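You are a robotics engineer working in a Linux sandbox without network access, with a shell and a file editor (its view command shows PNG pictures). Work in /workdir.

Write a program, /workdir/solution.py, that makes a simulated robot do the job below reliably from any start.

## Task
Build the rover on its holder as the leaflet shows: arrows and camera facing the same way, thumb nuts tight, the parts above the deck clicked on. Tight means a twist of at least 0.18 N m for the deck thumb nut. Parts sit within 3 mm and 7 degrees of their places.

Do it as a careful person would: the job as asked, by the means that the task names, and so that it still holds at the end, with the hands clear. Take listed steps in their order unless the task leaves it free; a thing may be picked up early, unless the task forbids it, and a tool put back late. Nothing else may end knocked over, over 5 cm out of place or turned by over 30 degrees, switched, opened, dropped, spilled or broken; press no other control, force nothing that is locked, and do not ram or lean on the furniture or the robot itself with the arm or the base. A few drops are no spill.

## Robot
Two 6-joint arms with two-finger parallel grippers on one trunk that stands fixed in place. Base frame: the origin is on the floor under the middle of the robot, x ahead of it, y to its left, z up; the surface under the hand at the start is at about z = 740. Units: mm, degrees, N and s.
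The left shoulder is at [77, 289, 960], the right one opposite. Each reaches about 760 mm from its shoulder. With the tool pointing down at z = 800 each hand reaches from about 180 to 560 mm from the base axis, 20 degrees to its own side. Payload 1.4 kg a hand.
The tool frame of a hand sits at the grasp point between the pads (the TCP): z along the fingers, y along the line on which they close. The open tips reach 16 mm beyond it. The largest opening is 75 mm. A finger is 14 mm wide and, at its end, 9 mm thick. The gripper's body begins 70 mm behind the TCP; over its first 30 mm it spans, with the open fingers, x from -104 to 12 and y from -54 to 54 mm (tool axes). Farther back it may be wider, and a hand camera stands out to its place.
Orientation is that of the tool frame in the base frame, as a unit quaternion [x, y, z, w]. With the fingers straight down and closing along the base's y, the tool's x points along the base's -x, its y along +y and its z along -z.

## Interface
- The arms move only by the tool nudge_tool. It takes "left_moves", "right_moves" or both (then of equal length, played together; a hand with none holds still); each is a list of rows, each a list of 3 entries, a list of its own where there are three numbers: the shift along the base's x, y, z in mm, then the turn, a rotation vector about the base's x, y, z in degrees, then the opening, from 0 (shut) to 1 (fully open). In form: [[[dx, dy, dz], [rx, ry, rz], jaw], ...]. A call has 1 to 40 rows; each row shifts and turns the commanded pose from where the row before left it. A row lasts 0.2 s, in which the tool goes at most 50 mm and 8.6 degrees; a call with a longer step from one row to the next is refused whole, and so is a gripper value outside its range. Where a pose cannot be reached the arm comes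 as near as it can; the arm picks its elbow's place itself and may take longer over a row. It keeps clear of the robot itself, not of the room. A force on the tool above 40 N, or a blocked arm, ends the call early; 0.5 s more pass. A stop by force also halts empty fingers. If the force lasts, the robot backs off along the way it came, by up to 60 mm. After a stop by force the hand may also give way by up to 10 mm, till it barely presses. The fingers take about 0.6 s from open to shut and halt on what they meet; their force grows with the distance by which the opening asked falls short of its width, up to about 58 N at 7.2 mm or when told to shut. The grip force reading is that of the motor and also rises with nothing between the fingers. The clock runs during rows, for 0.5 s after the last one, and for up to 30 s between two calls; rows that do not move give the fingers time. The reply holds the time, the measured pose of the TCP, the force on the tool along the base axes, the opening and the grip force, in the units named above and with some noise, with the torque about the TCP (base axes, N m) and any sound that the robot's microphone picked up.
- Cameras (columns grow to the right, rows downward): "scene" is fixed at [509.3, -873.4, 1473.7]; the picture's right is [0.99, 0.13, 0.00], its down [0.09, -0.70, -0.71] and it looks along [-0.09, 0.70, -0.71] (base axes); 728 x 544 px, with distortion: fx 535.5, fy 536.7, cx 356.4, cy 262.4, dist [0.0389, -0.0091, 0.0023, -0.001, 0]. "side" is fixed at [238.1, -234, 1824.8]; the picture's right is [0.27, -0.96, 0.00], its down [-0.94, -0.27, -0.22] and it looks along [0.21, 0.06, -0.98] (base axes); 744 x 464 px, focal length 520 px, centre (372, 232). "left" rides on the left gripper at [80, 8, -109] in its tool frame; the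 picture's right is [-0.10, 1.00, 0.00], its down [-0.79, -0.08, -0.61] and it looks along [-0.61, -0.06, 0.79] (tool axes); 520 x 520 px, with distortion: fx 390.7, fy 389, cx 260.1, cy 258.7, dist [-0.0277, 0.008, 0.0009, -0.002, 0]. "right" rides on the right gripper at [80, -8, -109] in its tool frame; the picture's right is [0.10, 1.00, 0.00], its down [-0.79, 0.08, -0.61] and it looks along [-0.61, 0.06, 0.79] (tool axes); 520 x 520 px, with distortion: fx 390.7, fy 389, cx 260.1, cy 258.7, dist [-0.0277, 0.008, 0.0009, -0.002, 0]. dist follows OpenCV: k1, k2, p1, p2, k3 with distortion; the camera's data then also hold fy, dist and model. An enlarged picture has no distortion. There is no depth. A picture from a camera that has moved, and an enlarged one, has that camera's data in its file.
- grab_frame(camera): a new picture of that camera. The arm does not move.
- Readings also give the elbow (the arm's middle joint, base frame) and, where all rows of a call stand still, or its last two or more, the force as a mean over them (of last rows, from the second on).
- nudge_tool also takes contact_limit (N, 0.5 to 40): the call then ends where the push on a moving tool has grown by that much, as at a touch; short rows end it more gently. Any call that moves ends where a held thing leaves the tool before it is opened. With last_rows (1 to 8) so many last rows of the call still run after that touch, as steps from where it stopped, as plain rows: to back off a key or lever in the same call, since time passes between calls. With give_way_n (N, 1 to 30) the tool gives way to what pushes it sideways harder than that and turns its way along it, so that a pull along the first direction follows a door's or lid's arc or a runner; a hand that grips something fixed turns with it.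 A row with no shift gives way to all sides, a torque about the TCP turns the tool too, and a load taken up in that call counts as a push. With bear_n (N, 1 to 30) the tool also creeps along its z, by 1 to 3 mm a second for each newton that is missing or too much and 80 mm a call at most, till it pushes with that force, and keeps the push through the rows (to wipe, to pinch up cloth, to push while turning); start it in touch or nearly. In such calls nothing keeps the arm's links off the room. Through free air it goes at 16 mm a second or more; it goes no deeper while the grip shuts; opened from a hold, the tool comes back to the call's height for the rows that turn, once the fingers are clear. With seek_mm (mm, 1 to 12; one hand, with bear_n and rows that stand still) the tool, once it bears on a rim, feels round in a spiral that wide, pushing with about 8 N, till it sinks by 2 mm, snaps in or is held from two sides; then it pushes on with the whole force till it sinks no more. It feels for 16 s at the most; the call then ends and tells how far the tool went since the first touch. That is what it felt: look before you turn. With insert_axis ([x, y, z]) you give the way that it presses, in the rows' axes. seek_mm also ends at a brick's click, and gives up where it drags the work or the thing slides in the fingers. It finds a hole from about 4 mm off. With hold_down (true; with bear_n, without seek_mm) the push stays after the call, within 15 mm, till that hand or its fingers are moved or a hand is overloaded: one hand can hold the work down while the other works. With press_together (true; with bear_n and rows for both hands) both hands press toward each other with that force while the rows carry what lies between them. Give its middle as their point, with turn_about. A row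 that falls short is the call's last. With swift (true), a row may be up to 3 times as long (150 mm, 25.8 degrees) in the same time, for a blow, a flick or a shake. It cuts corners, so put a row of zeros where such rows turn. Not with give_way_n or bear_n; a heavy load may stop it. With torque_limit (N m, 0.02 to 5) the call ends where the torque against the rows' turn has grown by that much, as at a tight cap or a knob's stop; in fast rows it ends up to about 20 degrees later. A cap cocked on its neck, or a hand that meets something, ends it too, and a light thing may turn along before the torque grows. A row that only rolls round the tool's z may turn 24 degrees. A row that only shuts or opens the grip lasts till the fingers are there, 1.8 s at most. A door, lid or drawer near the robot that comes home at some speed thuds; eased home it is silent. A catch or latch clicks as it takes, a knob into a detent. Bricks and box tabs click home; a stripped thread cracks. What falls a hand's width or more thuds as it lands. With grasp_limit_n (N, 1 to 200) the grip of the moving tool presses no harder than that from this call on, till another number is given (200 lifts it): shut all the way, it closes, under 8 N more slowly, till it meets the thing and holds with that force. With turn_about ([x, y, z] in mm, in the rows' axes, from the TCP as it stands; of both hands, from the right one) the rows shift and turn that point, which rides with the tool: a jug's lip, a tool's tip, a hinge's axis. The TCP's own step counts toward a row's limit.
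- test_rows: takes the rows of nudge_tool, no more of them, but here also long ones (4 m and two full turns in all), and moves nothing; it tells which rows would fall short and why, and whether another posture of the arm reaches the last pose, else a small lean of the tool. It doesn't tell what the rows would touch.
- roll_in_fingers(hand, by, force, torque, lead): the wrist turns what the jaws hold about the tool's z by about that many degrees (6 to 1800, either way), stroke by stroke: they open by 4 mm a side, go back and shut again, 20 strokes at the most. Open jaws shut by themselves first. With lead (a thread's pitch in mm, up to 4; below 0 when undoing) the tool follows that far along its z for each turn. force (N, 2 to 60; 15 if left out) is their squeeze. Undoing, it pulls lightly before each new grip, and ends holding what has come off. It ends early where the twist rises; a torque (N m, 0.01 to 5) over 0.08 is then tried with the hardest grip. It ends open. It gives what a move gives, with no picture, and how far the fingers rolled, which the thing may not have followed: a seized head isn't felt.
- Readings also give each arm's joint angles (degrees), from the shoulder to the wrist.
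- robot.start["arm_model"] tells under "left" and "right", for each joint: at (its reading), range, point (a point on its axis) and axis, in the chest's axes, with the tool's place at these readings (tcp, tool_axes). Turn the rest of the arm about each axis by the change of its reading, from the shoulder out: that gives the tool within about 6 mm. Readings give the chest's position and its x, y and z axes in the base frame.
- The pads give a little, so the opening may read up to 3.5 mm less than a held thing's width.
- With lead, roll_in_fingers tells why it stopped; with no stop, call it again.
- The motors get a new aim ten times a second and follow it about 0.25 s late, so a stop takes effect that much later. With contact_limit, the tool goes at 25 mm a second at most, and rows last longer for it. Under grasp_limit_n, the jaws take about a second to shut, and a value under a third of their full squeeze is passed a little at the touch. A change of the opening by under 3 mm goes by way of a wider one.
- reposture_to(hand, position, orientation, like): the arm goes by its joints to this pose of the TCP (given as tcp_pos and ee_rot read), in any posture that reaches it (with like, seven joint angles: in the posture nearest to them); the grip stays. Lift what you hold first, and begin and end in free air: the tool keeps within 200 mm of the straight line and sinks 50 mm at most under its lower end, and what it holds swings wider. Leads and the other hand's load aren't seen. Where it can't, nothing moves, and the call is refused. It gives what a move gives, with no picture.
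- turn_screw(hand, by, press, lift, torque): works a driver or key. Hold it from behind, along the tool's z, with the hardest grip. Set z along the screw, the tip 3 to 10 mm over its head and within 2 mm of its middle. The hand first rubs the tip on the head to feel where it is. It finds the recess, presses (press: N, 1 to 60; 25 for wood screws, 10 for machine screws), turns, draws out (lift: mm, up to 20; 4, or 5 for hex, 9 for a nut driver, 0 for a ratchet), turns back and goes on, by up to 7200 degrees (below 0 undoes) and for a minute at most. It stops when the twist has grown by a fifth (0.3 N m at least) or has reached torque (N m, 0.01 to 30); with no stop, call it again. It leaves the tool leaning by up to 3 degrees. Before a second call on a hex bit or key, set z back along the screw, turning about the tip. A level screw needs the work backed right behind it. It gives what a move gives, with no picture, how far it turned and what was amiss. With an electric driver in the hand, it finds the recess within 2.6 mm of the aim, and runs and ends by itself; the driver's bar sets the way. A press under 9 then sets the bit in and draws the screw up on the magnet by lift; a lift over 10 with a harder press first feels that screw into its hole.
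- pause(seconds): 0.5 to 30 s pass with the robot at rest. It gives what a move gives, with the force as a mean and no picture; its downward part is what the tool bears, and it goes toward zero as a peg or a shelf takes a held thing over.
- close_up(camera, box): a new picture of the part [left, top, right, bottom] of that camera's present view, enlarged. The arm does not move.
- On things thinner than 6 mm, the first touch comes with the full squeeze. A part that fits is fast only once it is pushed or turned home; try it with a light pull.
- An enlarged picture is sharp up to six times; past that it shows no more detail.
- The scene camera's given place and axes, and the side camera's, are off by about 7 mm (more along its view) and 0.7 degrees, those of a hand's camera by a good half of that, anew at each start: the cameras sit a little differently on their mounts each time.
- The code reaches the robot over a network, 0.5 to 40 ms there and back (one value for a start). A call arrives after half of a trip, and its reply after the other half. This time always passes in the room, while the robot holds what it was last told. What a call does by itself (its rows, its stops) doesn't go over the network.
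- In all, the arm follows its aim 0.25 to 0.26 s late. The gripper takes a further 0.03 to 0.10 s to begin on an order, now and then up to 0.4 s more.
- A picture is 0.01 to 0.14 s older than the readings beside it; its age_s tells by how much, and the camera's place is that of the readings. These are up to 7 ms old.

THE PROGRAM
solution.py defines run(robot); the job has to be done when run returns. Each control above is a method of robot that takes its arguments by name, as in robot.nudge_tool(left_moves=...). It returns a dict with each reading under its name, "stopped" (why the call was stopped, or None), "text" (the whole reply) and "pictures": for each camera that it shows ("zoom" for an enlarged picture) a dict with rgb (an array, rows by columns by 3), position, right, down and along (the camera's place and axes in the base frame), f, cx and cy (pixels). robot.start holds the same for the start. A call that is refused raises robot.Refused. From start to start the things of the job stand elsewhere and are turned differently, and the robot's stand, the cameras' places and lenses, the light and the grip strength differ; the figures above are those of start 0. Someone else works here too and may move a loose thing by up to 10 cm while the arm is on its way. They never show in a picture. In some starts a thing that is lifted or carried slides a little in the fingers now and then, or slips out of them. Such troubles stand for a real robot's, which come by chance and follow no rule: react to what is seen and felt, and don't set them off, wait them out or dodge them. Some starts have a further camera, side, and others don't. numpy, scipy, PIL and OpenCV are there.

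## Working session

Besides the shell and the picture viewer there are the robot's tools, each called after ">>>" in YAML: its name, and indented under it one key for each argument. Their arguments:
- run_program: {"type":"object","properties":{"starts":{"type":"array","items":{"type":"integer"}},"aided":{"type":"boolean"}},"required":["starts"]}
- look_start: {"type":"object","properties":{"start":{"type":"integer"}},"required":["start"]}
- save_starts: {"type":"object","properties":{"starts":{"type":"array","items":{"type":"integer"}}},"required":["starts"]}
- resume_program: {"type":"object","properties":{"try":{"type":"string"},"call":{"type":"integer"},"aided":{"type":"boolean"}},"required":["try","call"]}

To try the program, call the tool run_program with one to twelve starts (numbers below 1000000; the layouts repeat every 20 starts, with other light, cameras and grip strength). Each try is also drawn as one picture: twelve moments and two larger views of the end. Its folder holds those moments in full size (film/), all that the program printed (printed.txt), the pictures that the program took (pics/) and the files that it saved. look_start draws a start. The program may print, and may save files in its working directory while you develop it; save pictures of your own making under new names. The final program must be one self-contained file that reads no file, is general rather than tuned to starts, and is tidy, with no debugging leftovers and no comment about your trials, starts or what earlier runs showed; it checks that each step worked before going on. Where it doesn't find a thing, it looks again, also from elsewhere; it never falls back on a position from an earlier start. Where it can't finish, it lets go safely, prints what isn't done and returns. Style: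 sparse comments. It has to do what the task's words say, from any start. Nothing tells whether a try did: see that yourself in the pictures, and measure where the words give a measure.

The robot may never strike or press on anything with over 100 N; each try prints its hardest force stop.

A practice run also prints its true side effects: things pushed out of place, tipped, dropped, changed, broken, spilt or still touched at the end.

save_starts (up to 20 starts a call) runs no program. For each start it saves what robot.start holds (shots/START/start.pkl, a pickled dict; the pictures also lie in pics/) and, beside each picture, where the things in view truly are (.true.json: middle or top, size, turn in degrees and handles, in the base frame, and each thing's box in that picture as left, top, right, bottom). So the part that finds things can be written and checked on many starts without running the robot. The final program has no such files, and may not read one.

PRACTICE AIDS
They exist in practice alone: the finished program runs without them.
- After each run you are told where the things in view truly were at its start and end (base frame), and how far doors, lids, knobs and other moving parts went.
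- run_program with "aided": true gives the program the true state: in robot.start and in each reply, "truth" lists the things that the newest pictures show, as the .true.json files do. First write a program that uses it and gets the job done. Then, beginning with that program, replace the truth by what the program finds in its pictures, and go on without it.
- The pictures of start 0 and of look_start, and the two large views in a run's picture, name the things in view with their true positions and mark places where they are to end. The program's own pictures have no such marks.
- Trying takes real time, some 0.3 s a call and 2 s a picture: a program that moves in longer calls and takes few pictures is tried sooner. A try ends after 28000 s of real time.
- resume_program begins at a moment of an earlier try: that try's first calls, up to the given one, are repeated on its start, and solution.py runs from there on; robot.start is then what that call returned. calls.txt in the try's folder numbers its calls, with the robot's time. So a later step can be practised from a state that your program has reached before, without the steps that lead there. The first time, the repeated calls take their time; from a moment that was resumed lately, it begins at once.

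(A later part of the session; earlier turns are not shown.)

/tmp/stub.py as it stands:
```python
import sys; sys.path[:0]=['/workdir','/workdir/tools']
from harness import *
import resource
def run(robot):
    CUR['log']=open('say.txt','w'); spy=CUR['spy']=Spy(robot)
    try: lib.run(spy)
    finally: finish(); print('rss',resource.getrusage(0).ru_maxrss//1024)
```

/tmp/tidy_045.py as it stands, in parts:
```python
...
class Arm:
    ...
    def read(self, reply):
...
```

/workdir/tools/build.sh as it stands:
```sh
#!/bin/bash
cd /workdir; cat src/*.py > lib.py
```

>>> run_program:
  starts: [221,222,225,228,229,233,234,235,236,239]

```text
start 221: the program ran to its end; ended at 1806 s after 856 calls; force stops 0; side effects: none; picture: runs/045_start221/film.png
truly, at the start (base frame, mm): wheel drive middle [471.0, 313.0, 762.0], turned 142.0 degrees; wheel drive middle [505.0, 174.0, 762.0], turned -18.0 degrees; wheel drive middle [626.0, 325.0, 762.0], turned 27.0 degrees; battery pack middle [402.0, 150.0, 752.0], turned -96.0 degrees; deck spacer middle [381.0, 301.0, 760.0], turned 57.0 degrees; deck spacer middle [321.0, -143.0, 760.0], turned 103.0 degrees; deck spacer middle [456.0, 93.0, 760.0], turned -100.0 degrees; rover deck middle [425.0, -425.0, 754.0], turned -84.0 degrees; deck thumb nut middle [512.0, 20.0, 747.0], turned -69.0 degrees; deck thumb nut middle [339.0, 24.0, 747.0], turned -2.0 degrees; deck thumb nut middle [697.0, -168.0, 747.0], turned -17.0 degrees; driver board middle [613.0, -277.0, 749.0], turned 63.0 degrees; camera mast middle [605.0, -375.0, 787.0], turned -7.0 degrees; mast camera middle [726.0, -422.0, 763.0], turned -168.0 degrees; stop button middle [531.0, -591.0, 755.0], turned 27.0 degrees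; rover chassis middle [450.0, -130.0, 793.0], turned -90.0 degrees
truly, at the end (base frame, mm): wheel drive middle [404.0, -58.0, 782.0], turned 120.0 degrees; wheel drive middle [418.0, -209.0, 782.0], turned -120.0 degrees; wheel drive middle [541.0, -121.0, 782.0], turned 0.0 degrees; battery pack middle [451.0, -129.0, 782.0], turned 90.0 degrees; deck spacer middle [498.0, -54.0, 790.0], turned 179.0 degrees; deck spacer middle [367.0, -129.0, 790.0], turned -99.0 degrees; deck spacer middle [498.0, -205.0, 790.0], turned 28.0 degrees; rover deck middle [450.0, -129.0, 823.0], turned -90.0 degrees; deck thumb nut middle [498.0, -205.0, 822.0], turned -177.0 degrees; deck thumb nut middle [367.0, -130.0, 822.0], turned 68.0 degrees; deck thumb nut middle [498.0, -55.0, 822.0], turned 13.0 degrees; driver board middle [506.0, -130.0, 828.0], turned 90.0 degrees; camera mast middle [450.0, -129.0, 863.0], turned 90.0 degrees; mast camera middle [450.0, -129.0, 923.0], turned -90.0 degrees; stop button middle [432.0, -179.0, 831.0], turned 1.0 degrees; rover chassis middle [450.0, -130.0, 793.0], turned -90.0 degrees
The rover is built.

start 222: the program ran to its end; ended at 1747 s after 837 calls; force stops 0; side effects: none; picture: runs/045_start222/film.png
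truly, at the start (base frame, mm): wheel drive middle [512.0, 142.0, 762.0], turned 122.0 degrees; wheel drive middle [671.0, 218.0, 762.0], turned 17.0 degrees; wheel drive middle [528.0, 253.0, 762.0], turned 96.0 degrees; battery pack middle [415.0, 70.0, 752.0], turned -79.0 degrees; deck spacer middle [413.0, 224.0, 760.0], turned 170.0 degrees; deck spacer middle [515.0, 325.0, 760.0], turned 53.0 degrees; deck spacer middle [429.0, 315.0, 760.0], turned -57.0 degrees; rover deck middle [434.0, -439.0, 754.0], turned -21.0 degrees; deck thumb nut middle [360.0, -21.0, 747.0], turned -150.0 degrees; deck thumb nut middle [349.0, 44.0, 747.0], turned 104.0 degrees; deck thumb nut middle [510.0, 18.0, 747.0], turned 11.0 degrees; driver board middle [600.0, -33.0, 749.0], turned -153.0 degrees; camera mast middle [727.0, -414.0, 787.0], turned -103.0 degrees; mast camera middle [658.0, -315.0, 763.0], turned 120.0 degrees; stop button middle [648.0, -426.0, 755.0], turned -54.0 degrees; rover chassis middle [450.0, -130.0, 793.0], turned -90.0 degrees
truly, at the end (base frame, mm): wheel drive middle [417.0, -208.0, 782.0], turned -120.0 degrees; wheel drive middle [541.0, -122.0, 782.0], turned 0.0 degrees; wheel drive middle [404.0, -58.0, 782.0], turned 120.0 degrees; battery pack middle [450.0, -129.0, 782.0], turned -90.0 degrees; deck spacer middle [497.0, -205.0, 790.0], turned -87.0 degrees; deck spacer middle [367.0, -129.0, 790.0], turned 15.0 degrees; deck spacer middle [498.0, -54.0, 790.0], turned -86.0 degrees; rover deck middle [449.0, -129.0, 823.0], turned -90.0 degrees; deck thumb nut middle [367.0, -129.0, 822.0], turned -57.0 degrees; deck thumb nut middle [497.0, -205.0, 822.0], turned 89.0 degrees; deck thumb nut middle [498.0, -54.0, 822.0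], turned 50.0 degrees; driver board middle [505.0, -130.0, 828.0], turned -90.0 degrees; camera mast middle [449.0, -129.0, 863.0], turned -91.0 degrees; mast camera middle [449.0, -129.0, 923.0], turned -90.0 degrees; stop button middle [431.0, -179.0, 831.0], turned -179.0 degrees; rover chassis middle [450.0, -130.0, 793.0], turned -90.0 degrees
The rover is built.

start 225: the program ran to its end; ended at 1672 s after 779 calls; force stops 0; side effects: none; picture: runs/045_start225/film.png
truly, at the start (base frame, mm): wheel drive middle [509.0, 196.0, 762.0], turned -112.0 degrees; wheel drive middle [664.0, 162.0, 771.0], turned 36.0 degrees; wheel drive middle [656.0, -51.0, 762.0], turned -17.0 degrees; battery pack middle [562.0, 338.0, 752.0], turned 17.0 degrees; deck spacer middle [432.0, 220.0, 760.0], turned -177.0 degrees; deck spacer middle [325.0, -131.0, 760.0], turned 73.0 degrees; deck spacer middle [533.0, 98.0, 760.0], turned -173.0 degrees; rover deck middle [389.0, -399.0, 754.0], turned 13.0 degrees; deck thumb nut middle [329.0, 109.0, 747.0], turned 103.0 degrees; deck thumb nut middle [380.0, 158.0, 747.0], turned -91.0 degrees; deck thumb nut middle [423.0, 362.0, 747.0], turned 104.0 degrees; driver board middle [601.0, -251.0, 749.0], turned 72.0 degrees; camera mast middle [613.0, -410.0, 787.0], turned 1.0 degrees; mast camera middle [565.0, -443.0, 763.0], turned 85.0 degrees; stop button middle [516.0, -557.0, 755.0], turned 165.0 degrees; rover chassis middle [450.0, -130.0, 793.0], turned -90.0 degrees
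truly, at the end (base frame, mm): wheel drive middle [403.0, -59.0, 782.0], turned 120.0 degrees; wheel drive middle [418.0, -209.0, 782.0], turned -120.0 degrees; wheel drive middle [541.0, -122.0, 782.0], turned 0.0 degrees; battery pack middle [450.0, -130.0, 782.0], turned -90.0 degrees; deck spacer middle [497.0, -206.0, 790.0], turned 144.0 degrees; deck spacer middle [367.0, -130.0, 790.0], turned -157.0 degrees; deck spacer middle [498.0, -55.0, 790.0], turned -53.0 degrees; rover deck middle [450.0, -130.0, 823.0], turned -90.0 degrees; deck thumb nut middle [367.0, -130.0, 822.0], turned 47.0 degrees; deck thumb nut middle [498.0, -205.0, 822.0], turned -60.0 degrees; deck thumb nut middle [497.0, -55.0, 822.0], turned 171.0 degrees; driver board middle [506.0, -130.0, 828.0], turned 90.0 degrees; camera mast middle [450.0, -130.0, 863.0], turned 0.0 degrees; mast camera middle [449.0, -130.0, 923.0], turned -90.0 degrees; stop button middle [431.0, -180.0, 831.0], turned -179.0 degrees; rover chassis middle [450.0, -130.0, 793.0], turned -90.0 degrees
The rover is built.

start 228: the program ran to its end; ended at 1545 s after 681 calls; force stops 0; side effects: none; picture: runs/045_start228/film.png
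truly, at the start (base frame, mm): wheel drive middle [408.0, 254.0, 762.0], turned -89.0 degrees; wheel drive middle [509.0, 117.0, 762.0], turned 145.0 degrees; wheel drive middle [698.0, 14.0, 762.0], turned -23.0 degrees; battery pack middle [489.0, -49.0, 752.0], turned -174.0 degrees; deck spacer middle [417.0, 187.0, 760.0], turned -63.0 degrees; deck spacer middle [331.0, 14.0, 760.0], turned -61.0 degrees; deck spacer middle [320.0, -256.0, 760.0], turned 31.0 degrees; rover deck middle [405.0, -577.0, 754.0], turned -179.0 degrees; deck thumb nut middle [584.0, 255.0, 747.0], turned -71.0 degrees; deck thumb nut middle [380.0, 23.0, 747.0], turned 61.0 degrees; deck thumb nut middle [347.0, 92.0, 747.0], turned 107.0 degrees; driver board middle [522.0, -425.0, 749.0], turned 79.0 degrees; camera mast middle [594.0, -128.0, 787.0], turned -173.0 degrees; mast camera middle [578.0, -687.0, 763.0], turned -137.0 degrees; stop button middle [433.0, -425.0, 755.0], turned -80.0 degrees; rover chassis middle [450.0, -230.0, 793.0], turned -90.0 degrees
truly, at the end (base frame, mm): wheel drive middle [404.0, -159.0, 782.0], turned 120.0 degrees; wheel drive middle [417.0, -309.0, 782.0], turned -120.0 degrees; wheel drive middle [540.0, -222.0, 782.0], turned 0.0 degrees; battery pack middle [450.0, -231.0, 782.0], turned -90.0 degrees; deck spacer middle [498.0, -155.0, 790.0], turned -17.0 degrees; deck spacer middle [367.0, -230.0, 790.0], turned -151.0 degrees; deck spacer middle [497.0, -306.0, 790.0], turned 43.0 degrees; rover deck middle [449.0, -230.0, 823.0], turned -90.0 degrees; deck thumb nut middle [498.0, -155.0, 822.0], turned 31.0 degrees; deck thumb nut middle [497.0, -306.0, 822.0], turned 8.0 degrees; deck thumb nut middle [367.0, -230.0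, 822.0], turned -104.0 degrees; driver board middle [505.0, -230.0, 828.0], turned 90.0 degrees; camera mast middle [449.0, -230.0, 863.0], turned 180.0 degrees; mast camera middle [449.0, -230.0, 923.0], turned -90.0 degrees; stop button middle [431.0, -280.0, 831.0], turned 91.0 degrees; rover chassis middle [450.0, -230.0, 793.0], turned -90.0 degrees
The rover is built.

start 229: the program ran to its end; ended at 1988 s after 936 calls; force stops 0; side effects: none; picture: runs/045_start229/film.png
truly, at the start (base frame, mm): wheel drive middle [438.0, 381.0, 762.0], turned 151.0 degrees; wheel drive middle [539.0, 375.0, 762.0], turned 63.0 degrees; wheel drive middle [647.0, 140.0, 772.0], turned 3.0 degrees; battery pack middle [422.0, 175.0, 752.0], turned -109.0 degrees; deck spacer middle [420.0, 51.0, 760.0], turned 30.0 degrees; deck spacer middle [562.0, 181.0, 760.0], turned -33.0 degrees; deck spacer middle [382.0, 97.0, 760.0], turned 64.0 degrees; rover deck middle [441.0, -372.0, 754.0], turned 2.0 degrees; deck thumb nut middle [434.0, -5.0, 747.0], turned 69.0 degrees; deck thumb nut middle [339.0, 245.0, 747.0], turned -159.0 degrees; deck thumb nut middle [509.0, 91.0, 747.0], turned -59.0 degrees; driver board middle [548.0, -3.0, 749.0], turned 179.0 degrees; camera mast middle [644.0, -429.0, 787.0], turned -178.0 degrees; mast camera middle [617.0, -264.0, 763.0], turned -6.0 degrees; stop button middle [640.0, -543.0, 755.0], turned -25.0 degrees; rover chassis middle [450.0, -130.0, 793.0], turned -90.0 degrees
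truly, at the end (base frame, mm): wheel drive middle [404.0, -58.0, 782.0], turned 120.0 degrees; wheel drive middle [418.0, -208.0, 782.0], turned -120.0 degrees; wheel drive middle [541.0, -122.0, 782.0], turned -1.0 degrees; battery pack middle [451.0, -129.0, 782.0], turned -90.0 degrees; deck spacer middle [367.0, -129.0, 790.0], turned 16.0 degrees; deck spacer middle [498.0, -54.0, 790.0], turned -98.0 degrees; deck spacer middle [497.0, -205.0, 790.0], turned 165.0 degrees; rover deck middle [450.0, -130.0, 823.0], turned -91.0 degrees; deck thumb nut middle [367.0, -129.0, 822.0], turned 33.0 degrees; deck thumb nut middle [498.0, -54.0, 822.0], turned -94.0 degrees; deck thumb nut middle [497.0, -205.0, 822.0], turned -178.0 degrees; driver board middle [506.0, -130.0, 828.0], turned -91.0 degrees; camera mast middle [450.0, -130.0, 863.0], turned -91.0 degrees; mast camera middle [449.0, -130.0, 923.0], turned -90.0 degrees; stop button middle [431.0, -180.0, 831.0], turned -87.0 degrees; rover chassis middle [450.0, -130.0, 793.0], turned -90.0 degrees
The rover is built.

start 233: the program ran to its end; ended at 1767 s after 796 calls; force stops 0; side effects: none; picture: runs/045_start233/film.png
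truly, at the start (base frame, mm): wheel drive middle [440.0, 235.0, 762.0], turned -71.0 degrees; wheel drive middle [680.0, 179.0, 762.0], turned -157.0 degrees; wheel drive middle [622.0, -104.0, 762.0], turned 119.0 degrees; battery pack middle [417.0, 74.0, 752.0], turned -5.0 degrees; deck spacer middle [488.0, 50.0, 760.0], turned 119.0 degrees; deck spacer middle [316.0, -102.0, 760.0], turned 91.0 degrees; deck spacer middle [333.0, 356.0, 760.0], turned -55.0 degrees; rover deck middle [431.0, -470.0, 754.0], turned -91.0 degrees; deck thumb nut middle [442.0, 5.0, 747.0], turned 114.0 degrees; deck thumb nut middle [491.0, 102.0, 747.0], turned -164.0 degrees; deck thumb nut middle [402.0, 140.0, 747.0], turned -71.0 degrees; driver board middle [618.0, -258.0, 749.0], turned 104.0 degrees; camera mast middle [665.0, -571.0, 787.0], turned 13.0 degrees; mast camera middle [576.0, -448.0, 763.0], turned -175.0 degrees; stop button middle [578.0, -556.0, 755.0], turned -150.0 degrees; wheel rest middle [614.0, 140.0, 750.0], turned -90.0 degrees
truly, at the end (base frame, mm): wheel drive middle [404.0, -58.0, 782.0], turned 119.0 degrees; wheel drive middle [541.0, -122.0, 782.0], turned 0.0 degrees; wheel drive middle [417.0, -208.0, 782.0], turned -121.0 degrees; battery pack middle [450.0, -130.0, 782.0], turned 90.0 degrees; deck spacer middle [496.0, -205.0, 790.0], turned -125.0 degrees; deck spacer middle [367.0, -129.0, 790.0], turned -69.0 degrees; deck spacer middle [498.0, -54.0, 790.0], turned 36.0 degrees; rover deck middle [449.0, -130.0, 823.0], turned -91.0 degrees; deck thumb nut middle [367.0, -129.0, 822.0], turned 63.0 degrees; deck thumb nut middle [498.0, -55.0, 822.0], turned 142.0 degrees; deck thumb nut middle [497.0, -205.0, 822.0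], turned -28.0 degrees; driver board middle [505.0, -130.0, 828.0], turned 89.0 degrees; camera mast middle [449.0, -130.0, 863.0], turned 180.0 degrees; mast camera middle [449.0, -130.0, 923.0], turned -90.0 degrees; stop button middle [431.0, -180.0, 831.0], turned 92.0 degrees; rover chassis middle [450.0, -130.0, 793.0], turned -90.0 degrees
The rover is built.

start 234: the program ran to its end; ended at 1741 s after 817 calls; force stops 0; side effects: none; picture: runs/045_start234/film.png
truly, at the start (base frame, mm): wheel drive middle [622.0, 230.0, 765.0], turned -68.0 degrees; wheel drive middle [551.0, 131.0, 772.0], turned 179.0 degrees; wheel drive middle [618.0, -58.0, 762.0], turned 2.0 degrees; battery pack middle [348.0, 206.0, 752.0], turned 33.0 degrees; deck spacer middle [635.0, 46.0, 760.0], turned -120.0 degrees; deck spacer middle [506.0, 241.0, 760.0], turned -114.0 degrees; deck spacer middle [395.0, 87.0, 760.0], turned 15.0 degrees; rover deck middle [396.0, -436.0, 754.0], turned -91.0 degrees; deck thumb nut middle [467.0, 32.0, 747.0], turned -16.0 degrees; deck thumb nut middle [375.0, 11.0, 747.0], turned 115.0 degrees; deck thumb nut middle [293.0, -109.0, 747.0], turned 1.0 degrees; driver board middle [542.0, -276.0, 749.0], turned -103.0 degrees; camera mast middle [652.0, -582.0, 787.0], turned -19.0 degrees; mast camera middle [680.0, -491.0, 763.0], turned 41.0 degrees; stop button middle [566.0, -530.0, 755.0], turned -59.0 degrees; rover chassis middle [400.0, -180.0, 793.0], turned -90.0 degrees
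truly, at the end (base frame, mm): wheel drive middle [367.0, -259.0, 782.0], turned -120.0 degrees; wheel drive middle [354.0, -108.0, 782.0], turned 120.0 degrees; wheel drive middle [490.0, -172.0, 782.0], turned 0.0 degrees; battery pack middle [400.0, -179.0, 782.0], turned 90.0 degrees; deck spacer middle [448.0, -104.0, 790.0], turned -115.0 degrees; deck spacer middle [447.0, -255.0, 790.0], turned -65.0 degrees; deck spacer middle [316.0, -179.0, 790.0], turned 143.0 degrees; rover deck middle [400.0, -180.0, 823.0], turned -90.0 degrees; deck thumb nut middle [448.0, -104.0, 822.0], turned -91.0 degrees; deck thumb nut middle [317.0, -179.0, 822.0], turned -133.0 degrees; deck thumb nut middle [447.0, -255.0, 822.0], turned -9.0 degrees; driver board middle [456.0, -180.0, 828.0], turned 90.0 degrees; camera mast middle [400.0, -180.0, 863.0], turned 0.0 degrees; mast camera middle [399.0, -180.0, 923.0], turned -90.0 degrees; stop button middle [382.0, -229.0, 831.0], turned -88.0 degrees; rover chassis middle [400.0, -179.0, 793.0], turned -90.0 degrees
The rover is built.

start 235: the program ran to its end; ended at 1924 s after 925 calls; force stops 0; side effects: none; picture: runs/045_start235/film.png
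truly, at the start (base frame, mm): wheel drive middle [334.0, 297.0, 762.0], turned 51.0 degrees; wheel drive middle [537.0, 263.0, 762.0], turned 115.0 degrees; wheel drive middle [514.0, 38.0, 771.0], turned -141.0 degrees; battery pack middle [352.0, 171.0, 752.0], turned 24.0 degrees; deck spacer middle [607.0, -5.0, 760.0], turned -118.0 degrees; deck spacer middle [685.0, 114.0, 760.0], turned -150.0 degrees; deck spacer middle [320.0, -15.0, 760.0], turned 33.0 degrees; rover deck middle [427.0, -457.0, 754.0], turned 108.0 degrees; deck thumb nut middle [270.0, 82.0, 747.0], turned 83.0 degrees; deck thumb nut middle [371.0, 25.0, 747.0], turned 165.0 degrees; deck thumb nut middle [640.0, 64.0, 747.0], turned -147.0 degrees; driver board middle [576.0, -182.0, 749.0], turned 136.0 degrees; camera mast middle [551.0, -261.0, 787.0], turned -29.0 degrees; mast camera middle [412.0, -657.0, 763.0], turned 90.0 degrees; stop button middle [605.0, -460.0, 755.0], turned -28.0 degrees; wheel rest middle [547.0, 77.0, 750.0], turned -93.0 degrees
truly, at the end (base frame, mm): wheel drive middle [367.0, -259.0, 782.0], turned -120.0 degrees; wheel drive middle [490.0, -172.0, 782.0], turned 0.0 degrees; wheel drive middle [354.0, -108.0, 782.0], turned 120.0 degrees; battery pack middle [400.0, -180.0, 782.0], turned 90.0 degrees; deck spacer middle [447.0, -255.0, 790.0], turned -38.0 degrees; deck spacer middle [447.0, -105.0, 790.0], turned 8.0 degrees; deck spacer middle [317.0, -180.0, 790.0], turned -65.0 degrees; rover deck middle [400.0, -179.0, 823.0], turned -90.0 degrees; deck thumb nut middle [317.0, -179.0, 822.0], turned -178.0 degrees; deck thumb nut middle [448.0, -105.0, 822.0], turned -90.0 degrees; deck thumb nut middle [447.0, -255.0, 822.0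], turned 16.0 degrees; driver board middle [456.0, -180.0, 828.0], turned -90.0 degrees; camera mast middle [400.0, -179.0, 863.0], turned 0.0 degrees; mast camera middle [399.0, -179.0, 923.0], turned -89.0 degrees; stop button middle [381.0, -229.0, 831.0], turned -90.0 degrees; rover chassis middle [400.0, -180.0, 793.0], turned -90.0 degrees
The rover is built.

start 236: the program ran to its end; ended at 1837 s after 848 calls; force stops 0; side effects: none; picture: runs/045_start236/film.png
truly, at the start (base frame, mm): wheel drive middle [446.0, 255.0, 762.0], turned -102.0 degrees; wheel drive middle [622.0, -93.0, 762.0], turned 29.0 degrees; wheel drive middle [617.0, 49.0, 772.0], turned -177.0 degrees; battery pack middle [515.0, 45.0, 752.0], turned -103.0 degrees; deck spacer middle [645.0, 263.0, 760.0], turned -152.0 degrees; deck spacer middle [367.0, 165.0, 760.0], turned -85.0 degrees; deck spacer middle [381.0, 55.0, 760.0], turned 94.0 degrees; rover deck middle [427.0, -411.0, 754.0], turned -102.0 degrees; deck thumb nut middle [589.0, 334.0, 747.0], turned -135.0 degrees; deck thumb nut middle [453.0, 83.0, 747.0], turned -83.0 degrees; deck thumb nut middle [435.0, 170.0, 747.0], turned -118.0 degrees; driver board middle [622.0, -230.0, 749.0], turned -137.0 degrees; camera mast middle [714.0, -395.0, 787.0], turned 17.0 degrees; mast camera middle [468.0, -672.0, 763.0], turned -73.0 degrees; stop button middle [654.0, -473.0, 755.0], turned -55.0 degrees; rover chassis middle [450.0, -130.0, 793.0], turned -90.0 degrees
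truly, at the end (base frame, mm): wheel drive middle [404.0, -58.0, 782.0], turned 120.0 degrees; wheel drive middle [417.0, -209.0, 782.0], turned -121.0 degrees; wheel drive middle [541.0, -122.0, 782.0], turned -1.0 degrees; battery pack middle [450.0, -129.0, 782.0], turned -91.0 degrees; deck spacer middle [498.0, -55.0, 790.0], turned 114.0 degrees; deck spacer middle [496.0, -205.0, 790.0], turned -113.0 degrees; deck spacer middle [367.0, -128.0, 790.0], turned 65.0 degrees; rover deck middle [450.0, -129.0, 823.0], turned -90.0 degrees; deck thumb nut middle [498.0, -54.0, 822.0], turned 120.0 degrees; deck thumb nut middle [367.0, -129.0, 822.0], turned -127.0 degrees; deck thumb nut middle [497.0, -205.0, 822.0], turned -92.0 degrees; driver board middle [506.0, -130.0, 828.0], turned -91.0 degrees; camera mast middle [450.0, -129.0, 863.0], turned -1.0 degrees; mast camera middle [450.0, -129.0, 923.0], turned -90.0 degrees; stop button middle [432.0, -179.0, 831.0], turned -178.0 degrees; rover chassis middle [450.0, -129.0, 793.0], turned -90.0 degrees
The rover is built.

start 239: the program ran to its end; ended at 1845 s after 857 calls; force stops 0; side effects: none; picture: runs/045_start239/film.png
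truly, at the start (base frame, mm): wheel drive middle [382.0, 304.0, 762.0], turned -100.0 degrees; wheel drive middle [623.0, 272.0, 772.0], turned -32.0 degrees; wheel drive middle [511.0, 152.0, 762.0], turned 34.0 degrees; battery pack middle [631.0, -176.0, 752.0], turned 71.0 degrees; deck spacer middle [302.0, -92.0, 760.0], turned 86.0 degrees; deck spacer middle [333.0, 41.0, 760.0], turned -123.0 degrees; deck spacer middle [413.0, 192.0, 760.0], turned 105.0 degrees; rover deck middle [514.0, -433.0, 754.0], turned -90.0 degrees; deck thumb nut middle [492.0, 271.0, 747.0], turned 62.0 degrees; deck thumb nut middle [511.0, 52.0, 747.0], turned 86.0 degrees; deck thumb nut middle [401.0, 125.0, 747.0], turned 118.0 degrees; driver board middle [606.0, -17.0, 749.0], turned -167.0 degrees; camera mast middle [660.0, -373.0, 787.0], turned 170.0 degrees; mast camera middle [657.0, -307.0, 763.0], turned 129.0 degrees; stop button middle [729.0, -395.0, 755.0], turned 46.0 degrees; rover chassis middle [450.0, -130.0, 793.0], turned -90.0 degrees
truly, at the end (base frame, mm): wheel drive middle [404.0, -58.0, 782.0], turned 120.0 degrees; wheel drive middle [417.0, -208.0, 782.0], turned -120.0 degrees; wheel drive middle [541.0, -122.0, 782.0], turned -1.0 degrees; battery pack middle [450.0, -129.0, 782.0], turned 90.0 degrees; deck spacer middle [367.0, -129.0, 790.0], turned -35.0 degrees; deck spacer middle [497.0, -205.0, 790.0], turned 144.0 degrees; deck spacer middle [498.0, -55.0, 790.0], turned -152.0 degrees; rover deck middle [450.0, -129.0, 823.0], turned -90.0 degrees; deck thumb nut middle [497.0, -205.0, 822.0], turned 23.0 degrees; deck thumb nut middle [498.0, -55.0, 822.0], turned 132.0 degrees; deck thumb nut middle [367.0, -129.0, 822.0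], turned 61.0 degrees; driver board middle [506.0, -130.0, 828.0], turned -90.0 degrees; camera mast middle [450.0, -129.0, 863.0], turned 180.0 degrees; mast camera middle [450.0, -129.0, 923.0], turned -90.0 degrees; stop button middle [432.0, -179.0, 831.0], turned -94.0 degrees; rover chassis middle [450.0, -130.0, 793.0], turned -90.0 degrees
The rover is built.
```

```bash
cd /workdir; cp /tmp/tidy_045.py tools/tidy_045.py; sed -n 400,404p runs/045_start221/calls.txt | cut -c1-260; grep -c "snap" runs/045_start221/calls.txt; cat > /tmp/d5.py <<'E'
import glob,re,numpy as np
for f in sorted(glob.glob('runs/044*/say.txt')):
    L=open(f).read().split('\n'); out=[]; cur=None
    for l in L:
        if ' == ' in l:
            if cur and cur['t']: out.append(cur)
            cur=dict(head=l,s=[],t=[]) if 'thumb nut' in l and 'seat' in l else None
        elif cur is not None:
            m=re.match(r'\d+ stroke \[(\S+) (\S+) (\S+)\]',l)
            if m: cur['s'].append(float(m.group(3)))
            m=re.match(r'\d+ tighten (\S+) (\S+) \[(\S+) (\S+) (\S+)\]',l)
            if m: cur['t'].append((float(m.group(1)),float(m.group(2)),float(m.group(5))))
    for c in out:
        print(f[14:17],'slant',c['head'].split()[-3][:2],'free',np.median(c['s']).round(),'ramp',' '.join(f'{t[2]:.0f}' for t in c['t'][-9:]),'| J6 lag',' '.join(f'{t[1]:.1f}' for t in c['t'][-3:]))
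E
python3 /tmp/d5.py
```

```text
400 817.0 s nudge_tool
401 830.8 s nudge_tool
402 833.7 s nudge_tool
403 834.6 s nudge_tool
404 835.5 s nudge_tool
0
220 slant 15 free 5.0 ramp 16 29 22 30 34 41 | J6 lag 2.5 2.8 3.0
220 slant 0. free 4.0 ramp 3 5 5 9 6 28 25 33 43 | J6 lag 2.6 2.5 3.3
220 slant 30 free 6.0 ramp 15 16 19 23 26 26 28 29 41 | J6 lag -2.3 -2.5 -2.8
224 slant 0. free 6.0 ramp 9 10 7 4 17 20 13 30 38 | J6 lag -1.8 -1.9 -2.2
224 slant 22 free 5.0 ramp 7 5 6 8 20 25 28 31 36 | J6 lag -1.9 -2.0 -2.4
224 slant 37 free 5.0 ramp 15 23 21 23 27 29 29 32 38 | J6 lag -1.7 -2.0 -2.0
226 slant 0. free 8.0 ramp 25 24 34 38 | J6 lag 2.0 2.4 2.6
226 slant 0. free 6.0 ramp 7 5 3 2 22 38 | J6 lag 0.9 2.0 2.8
226 slant 15 free 6.0 ramp 3 5 2 4 24 25 33 34 35 | J6 lag 2.3 2.5 2.6
227 slant 7. free 4.0 ramp 29 37 | J6 lag 1.5 1.9
227 slant 0. free 5.0 ramp 5 6 18 21 21 27 31 29 38 | J6 lag 1.7 2.1 2.0
227 slant 22 free 4.0 ramp 6 6 5 7 21 25 26 31 35 | J6 lag 1.8 1.8 2.4
231 slant 0. free 6.0 ramp 16 17 22 23 27 27 26 28 37 | J6 lag 1.9 2.5 2.4
231 slant 7. free 4.0 ramp 21 18 22 26 26 25 33 31 38 | J6 lag 2.5 2.6 2.6
231 slant 22 free 3.0 ramp 21 33 35 | J6 lag 1.8 2.2 1.9
232 slant 0. free 6.0 ramp 21 27 20 30 28 39 | J6 lag 2.4 2.5 2.8
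232 slant 0. free 4.0 ramp 19 24 18 27 24 26 29 32 42 | J6 lag 2.5 2.6 2.9
232 slant 15 free 5.0 ramp 9 8 9 8 23 27 31 36 | J6 lag 1.7 2.1 2.2
237 slant 0. free 6.0 ramp 18 14 22 24 25 25 27 38 | J6 lag 2.5 2.5 2.9
237 slant 0. free 4.0 ramp 17 20 24 24 32 33 40 | J6 lag 2.8 2.6 2.7
237 slant 15 free 4.0 ramp 15 15 18 18 26 30 31 34 40 | J6 lag 2.5 2.6 2.9
298 slant 0. free 5.0 ramp 30 35 | J6 lag 1.7 1.6
298 slant 0. free 6.0 ramp 18 21 25 29 33 34 39 | J6 lag 2.2 2.4 2.8
298 slant 0. free 4.0 ramp 14 14 20 20 25 30 29 34 38 | J6 lag 3.0 3.0 3.0
310 slant 0. free 4.0 ramp 24 26 30 31 32 38 | J6 lag 2.1 2.5 2.8
310 slant 7. free 5.0 ramp 19 20 24 29 30 32 36 | J6 lag 2.4 2.8 3.0
310 slant 15 free 6.0 ramp 8 5 15 20 25 28 30 34 37 | J6 lag 2.5 2.3 2.8
323 slant 0. free 3.0 ramp 31 31 36 | J6 lag 2.0 2.2 2.2
323 slant 0. free 6.0 ramp 9 16 16 21 23 29 29 34 36 | J6 lag 2.2 2.7 2.7
323 slant 0. free 6.0 ramp 27 29 31 41 | J6 lag 2.7 2.9 3.4
```

View /workdir/runs/045_start229/film.png

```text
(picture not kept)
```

```bash
cd /workdir && cp /tmp/stub.py solution.py && tools/build.sh; df -h /workdir | tail -1; du -sh runs
```

```text
/dev/vda        252G   23G   59G  28% /
22G	runs
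```

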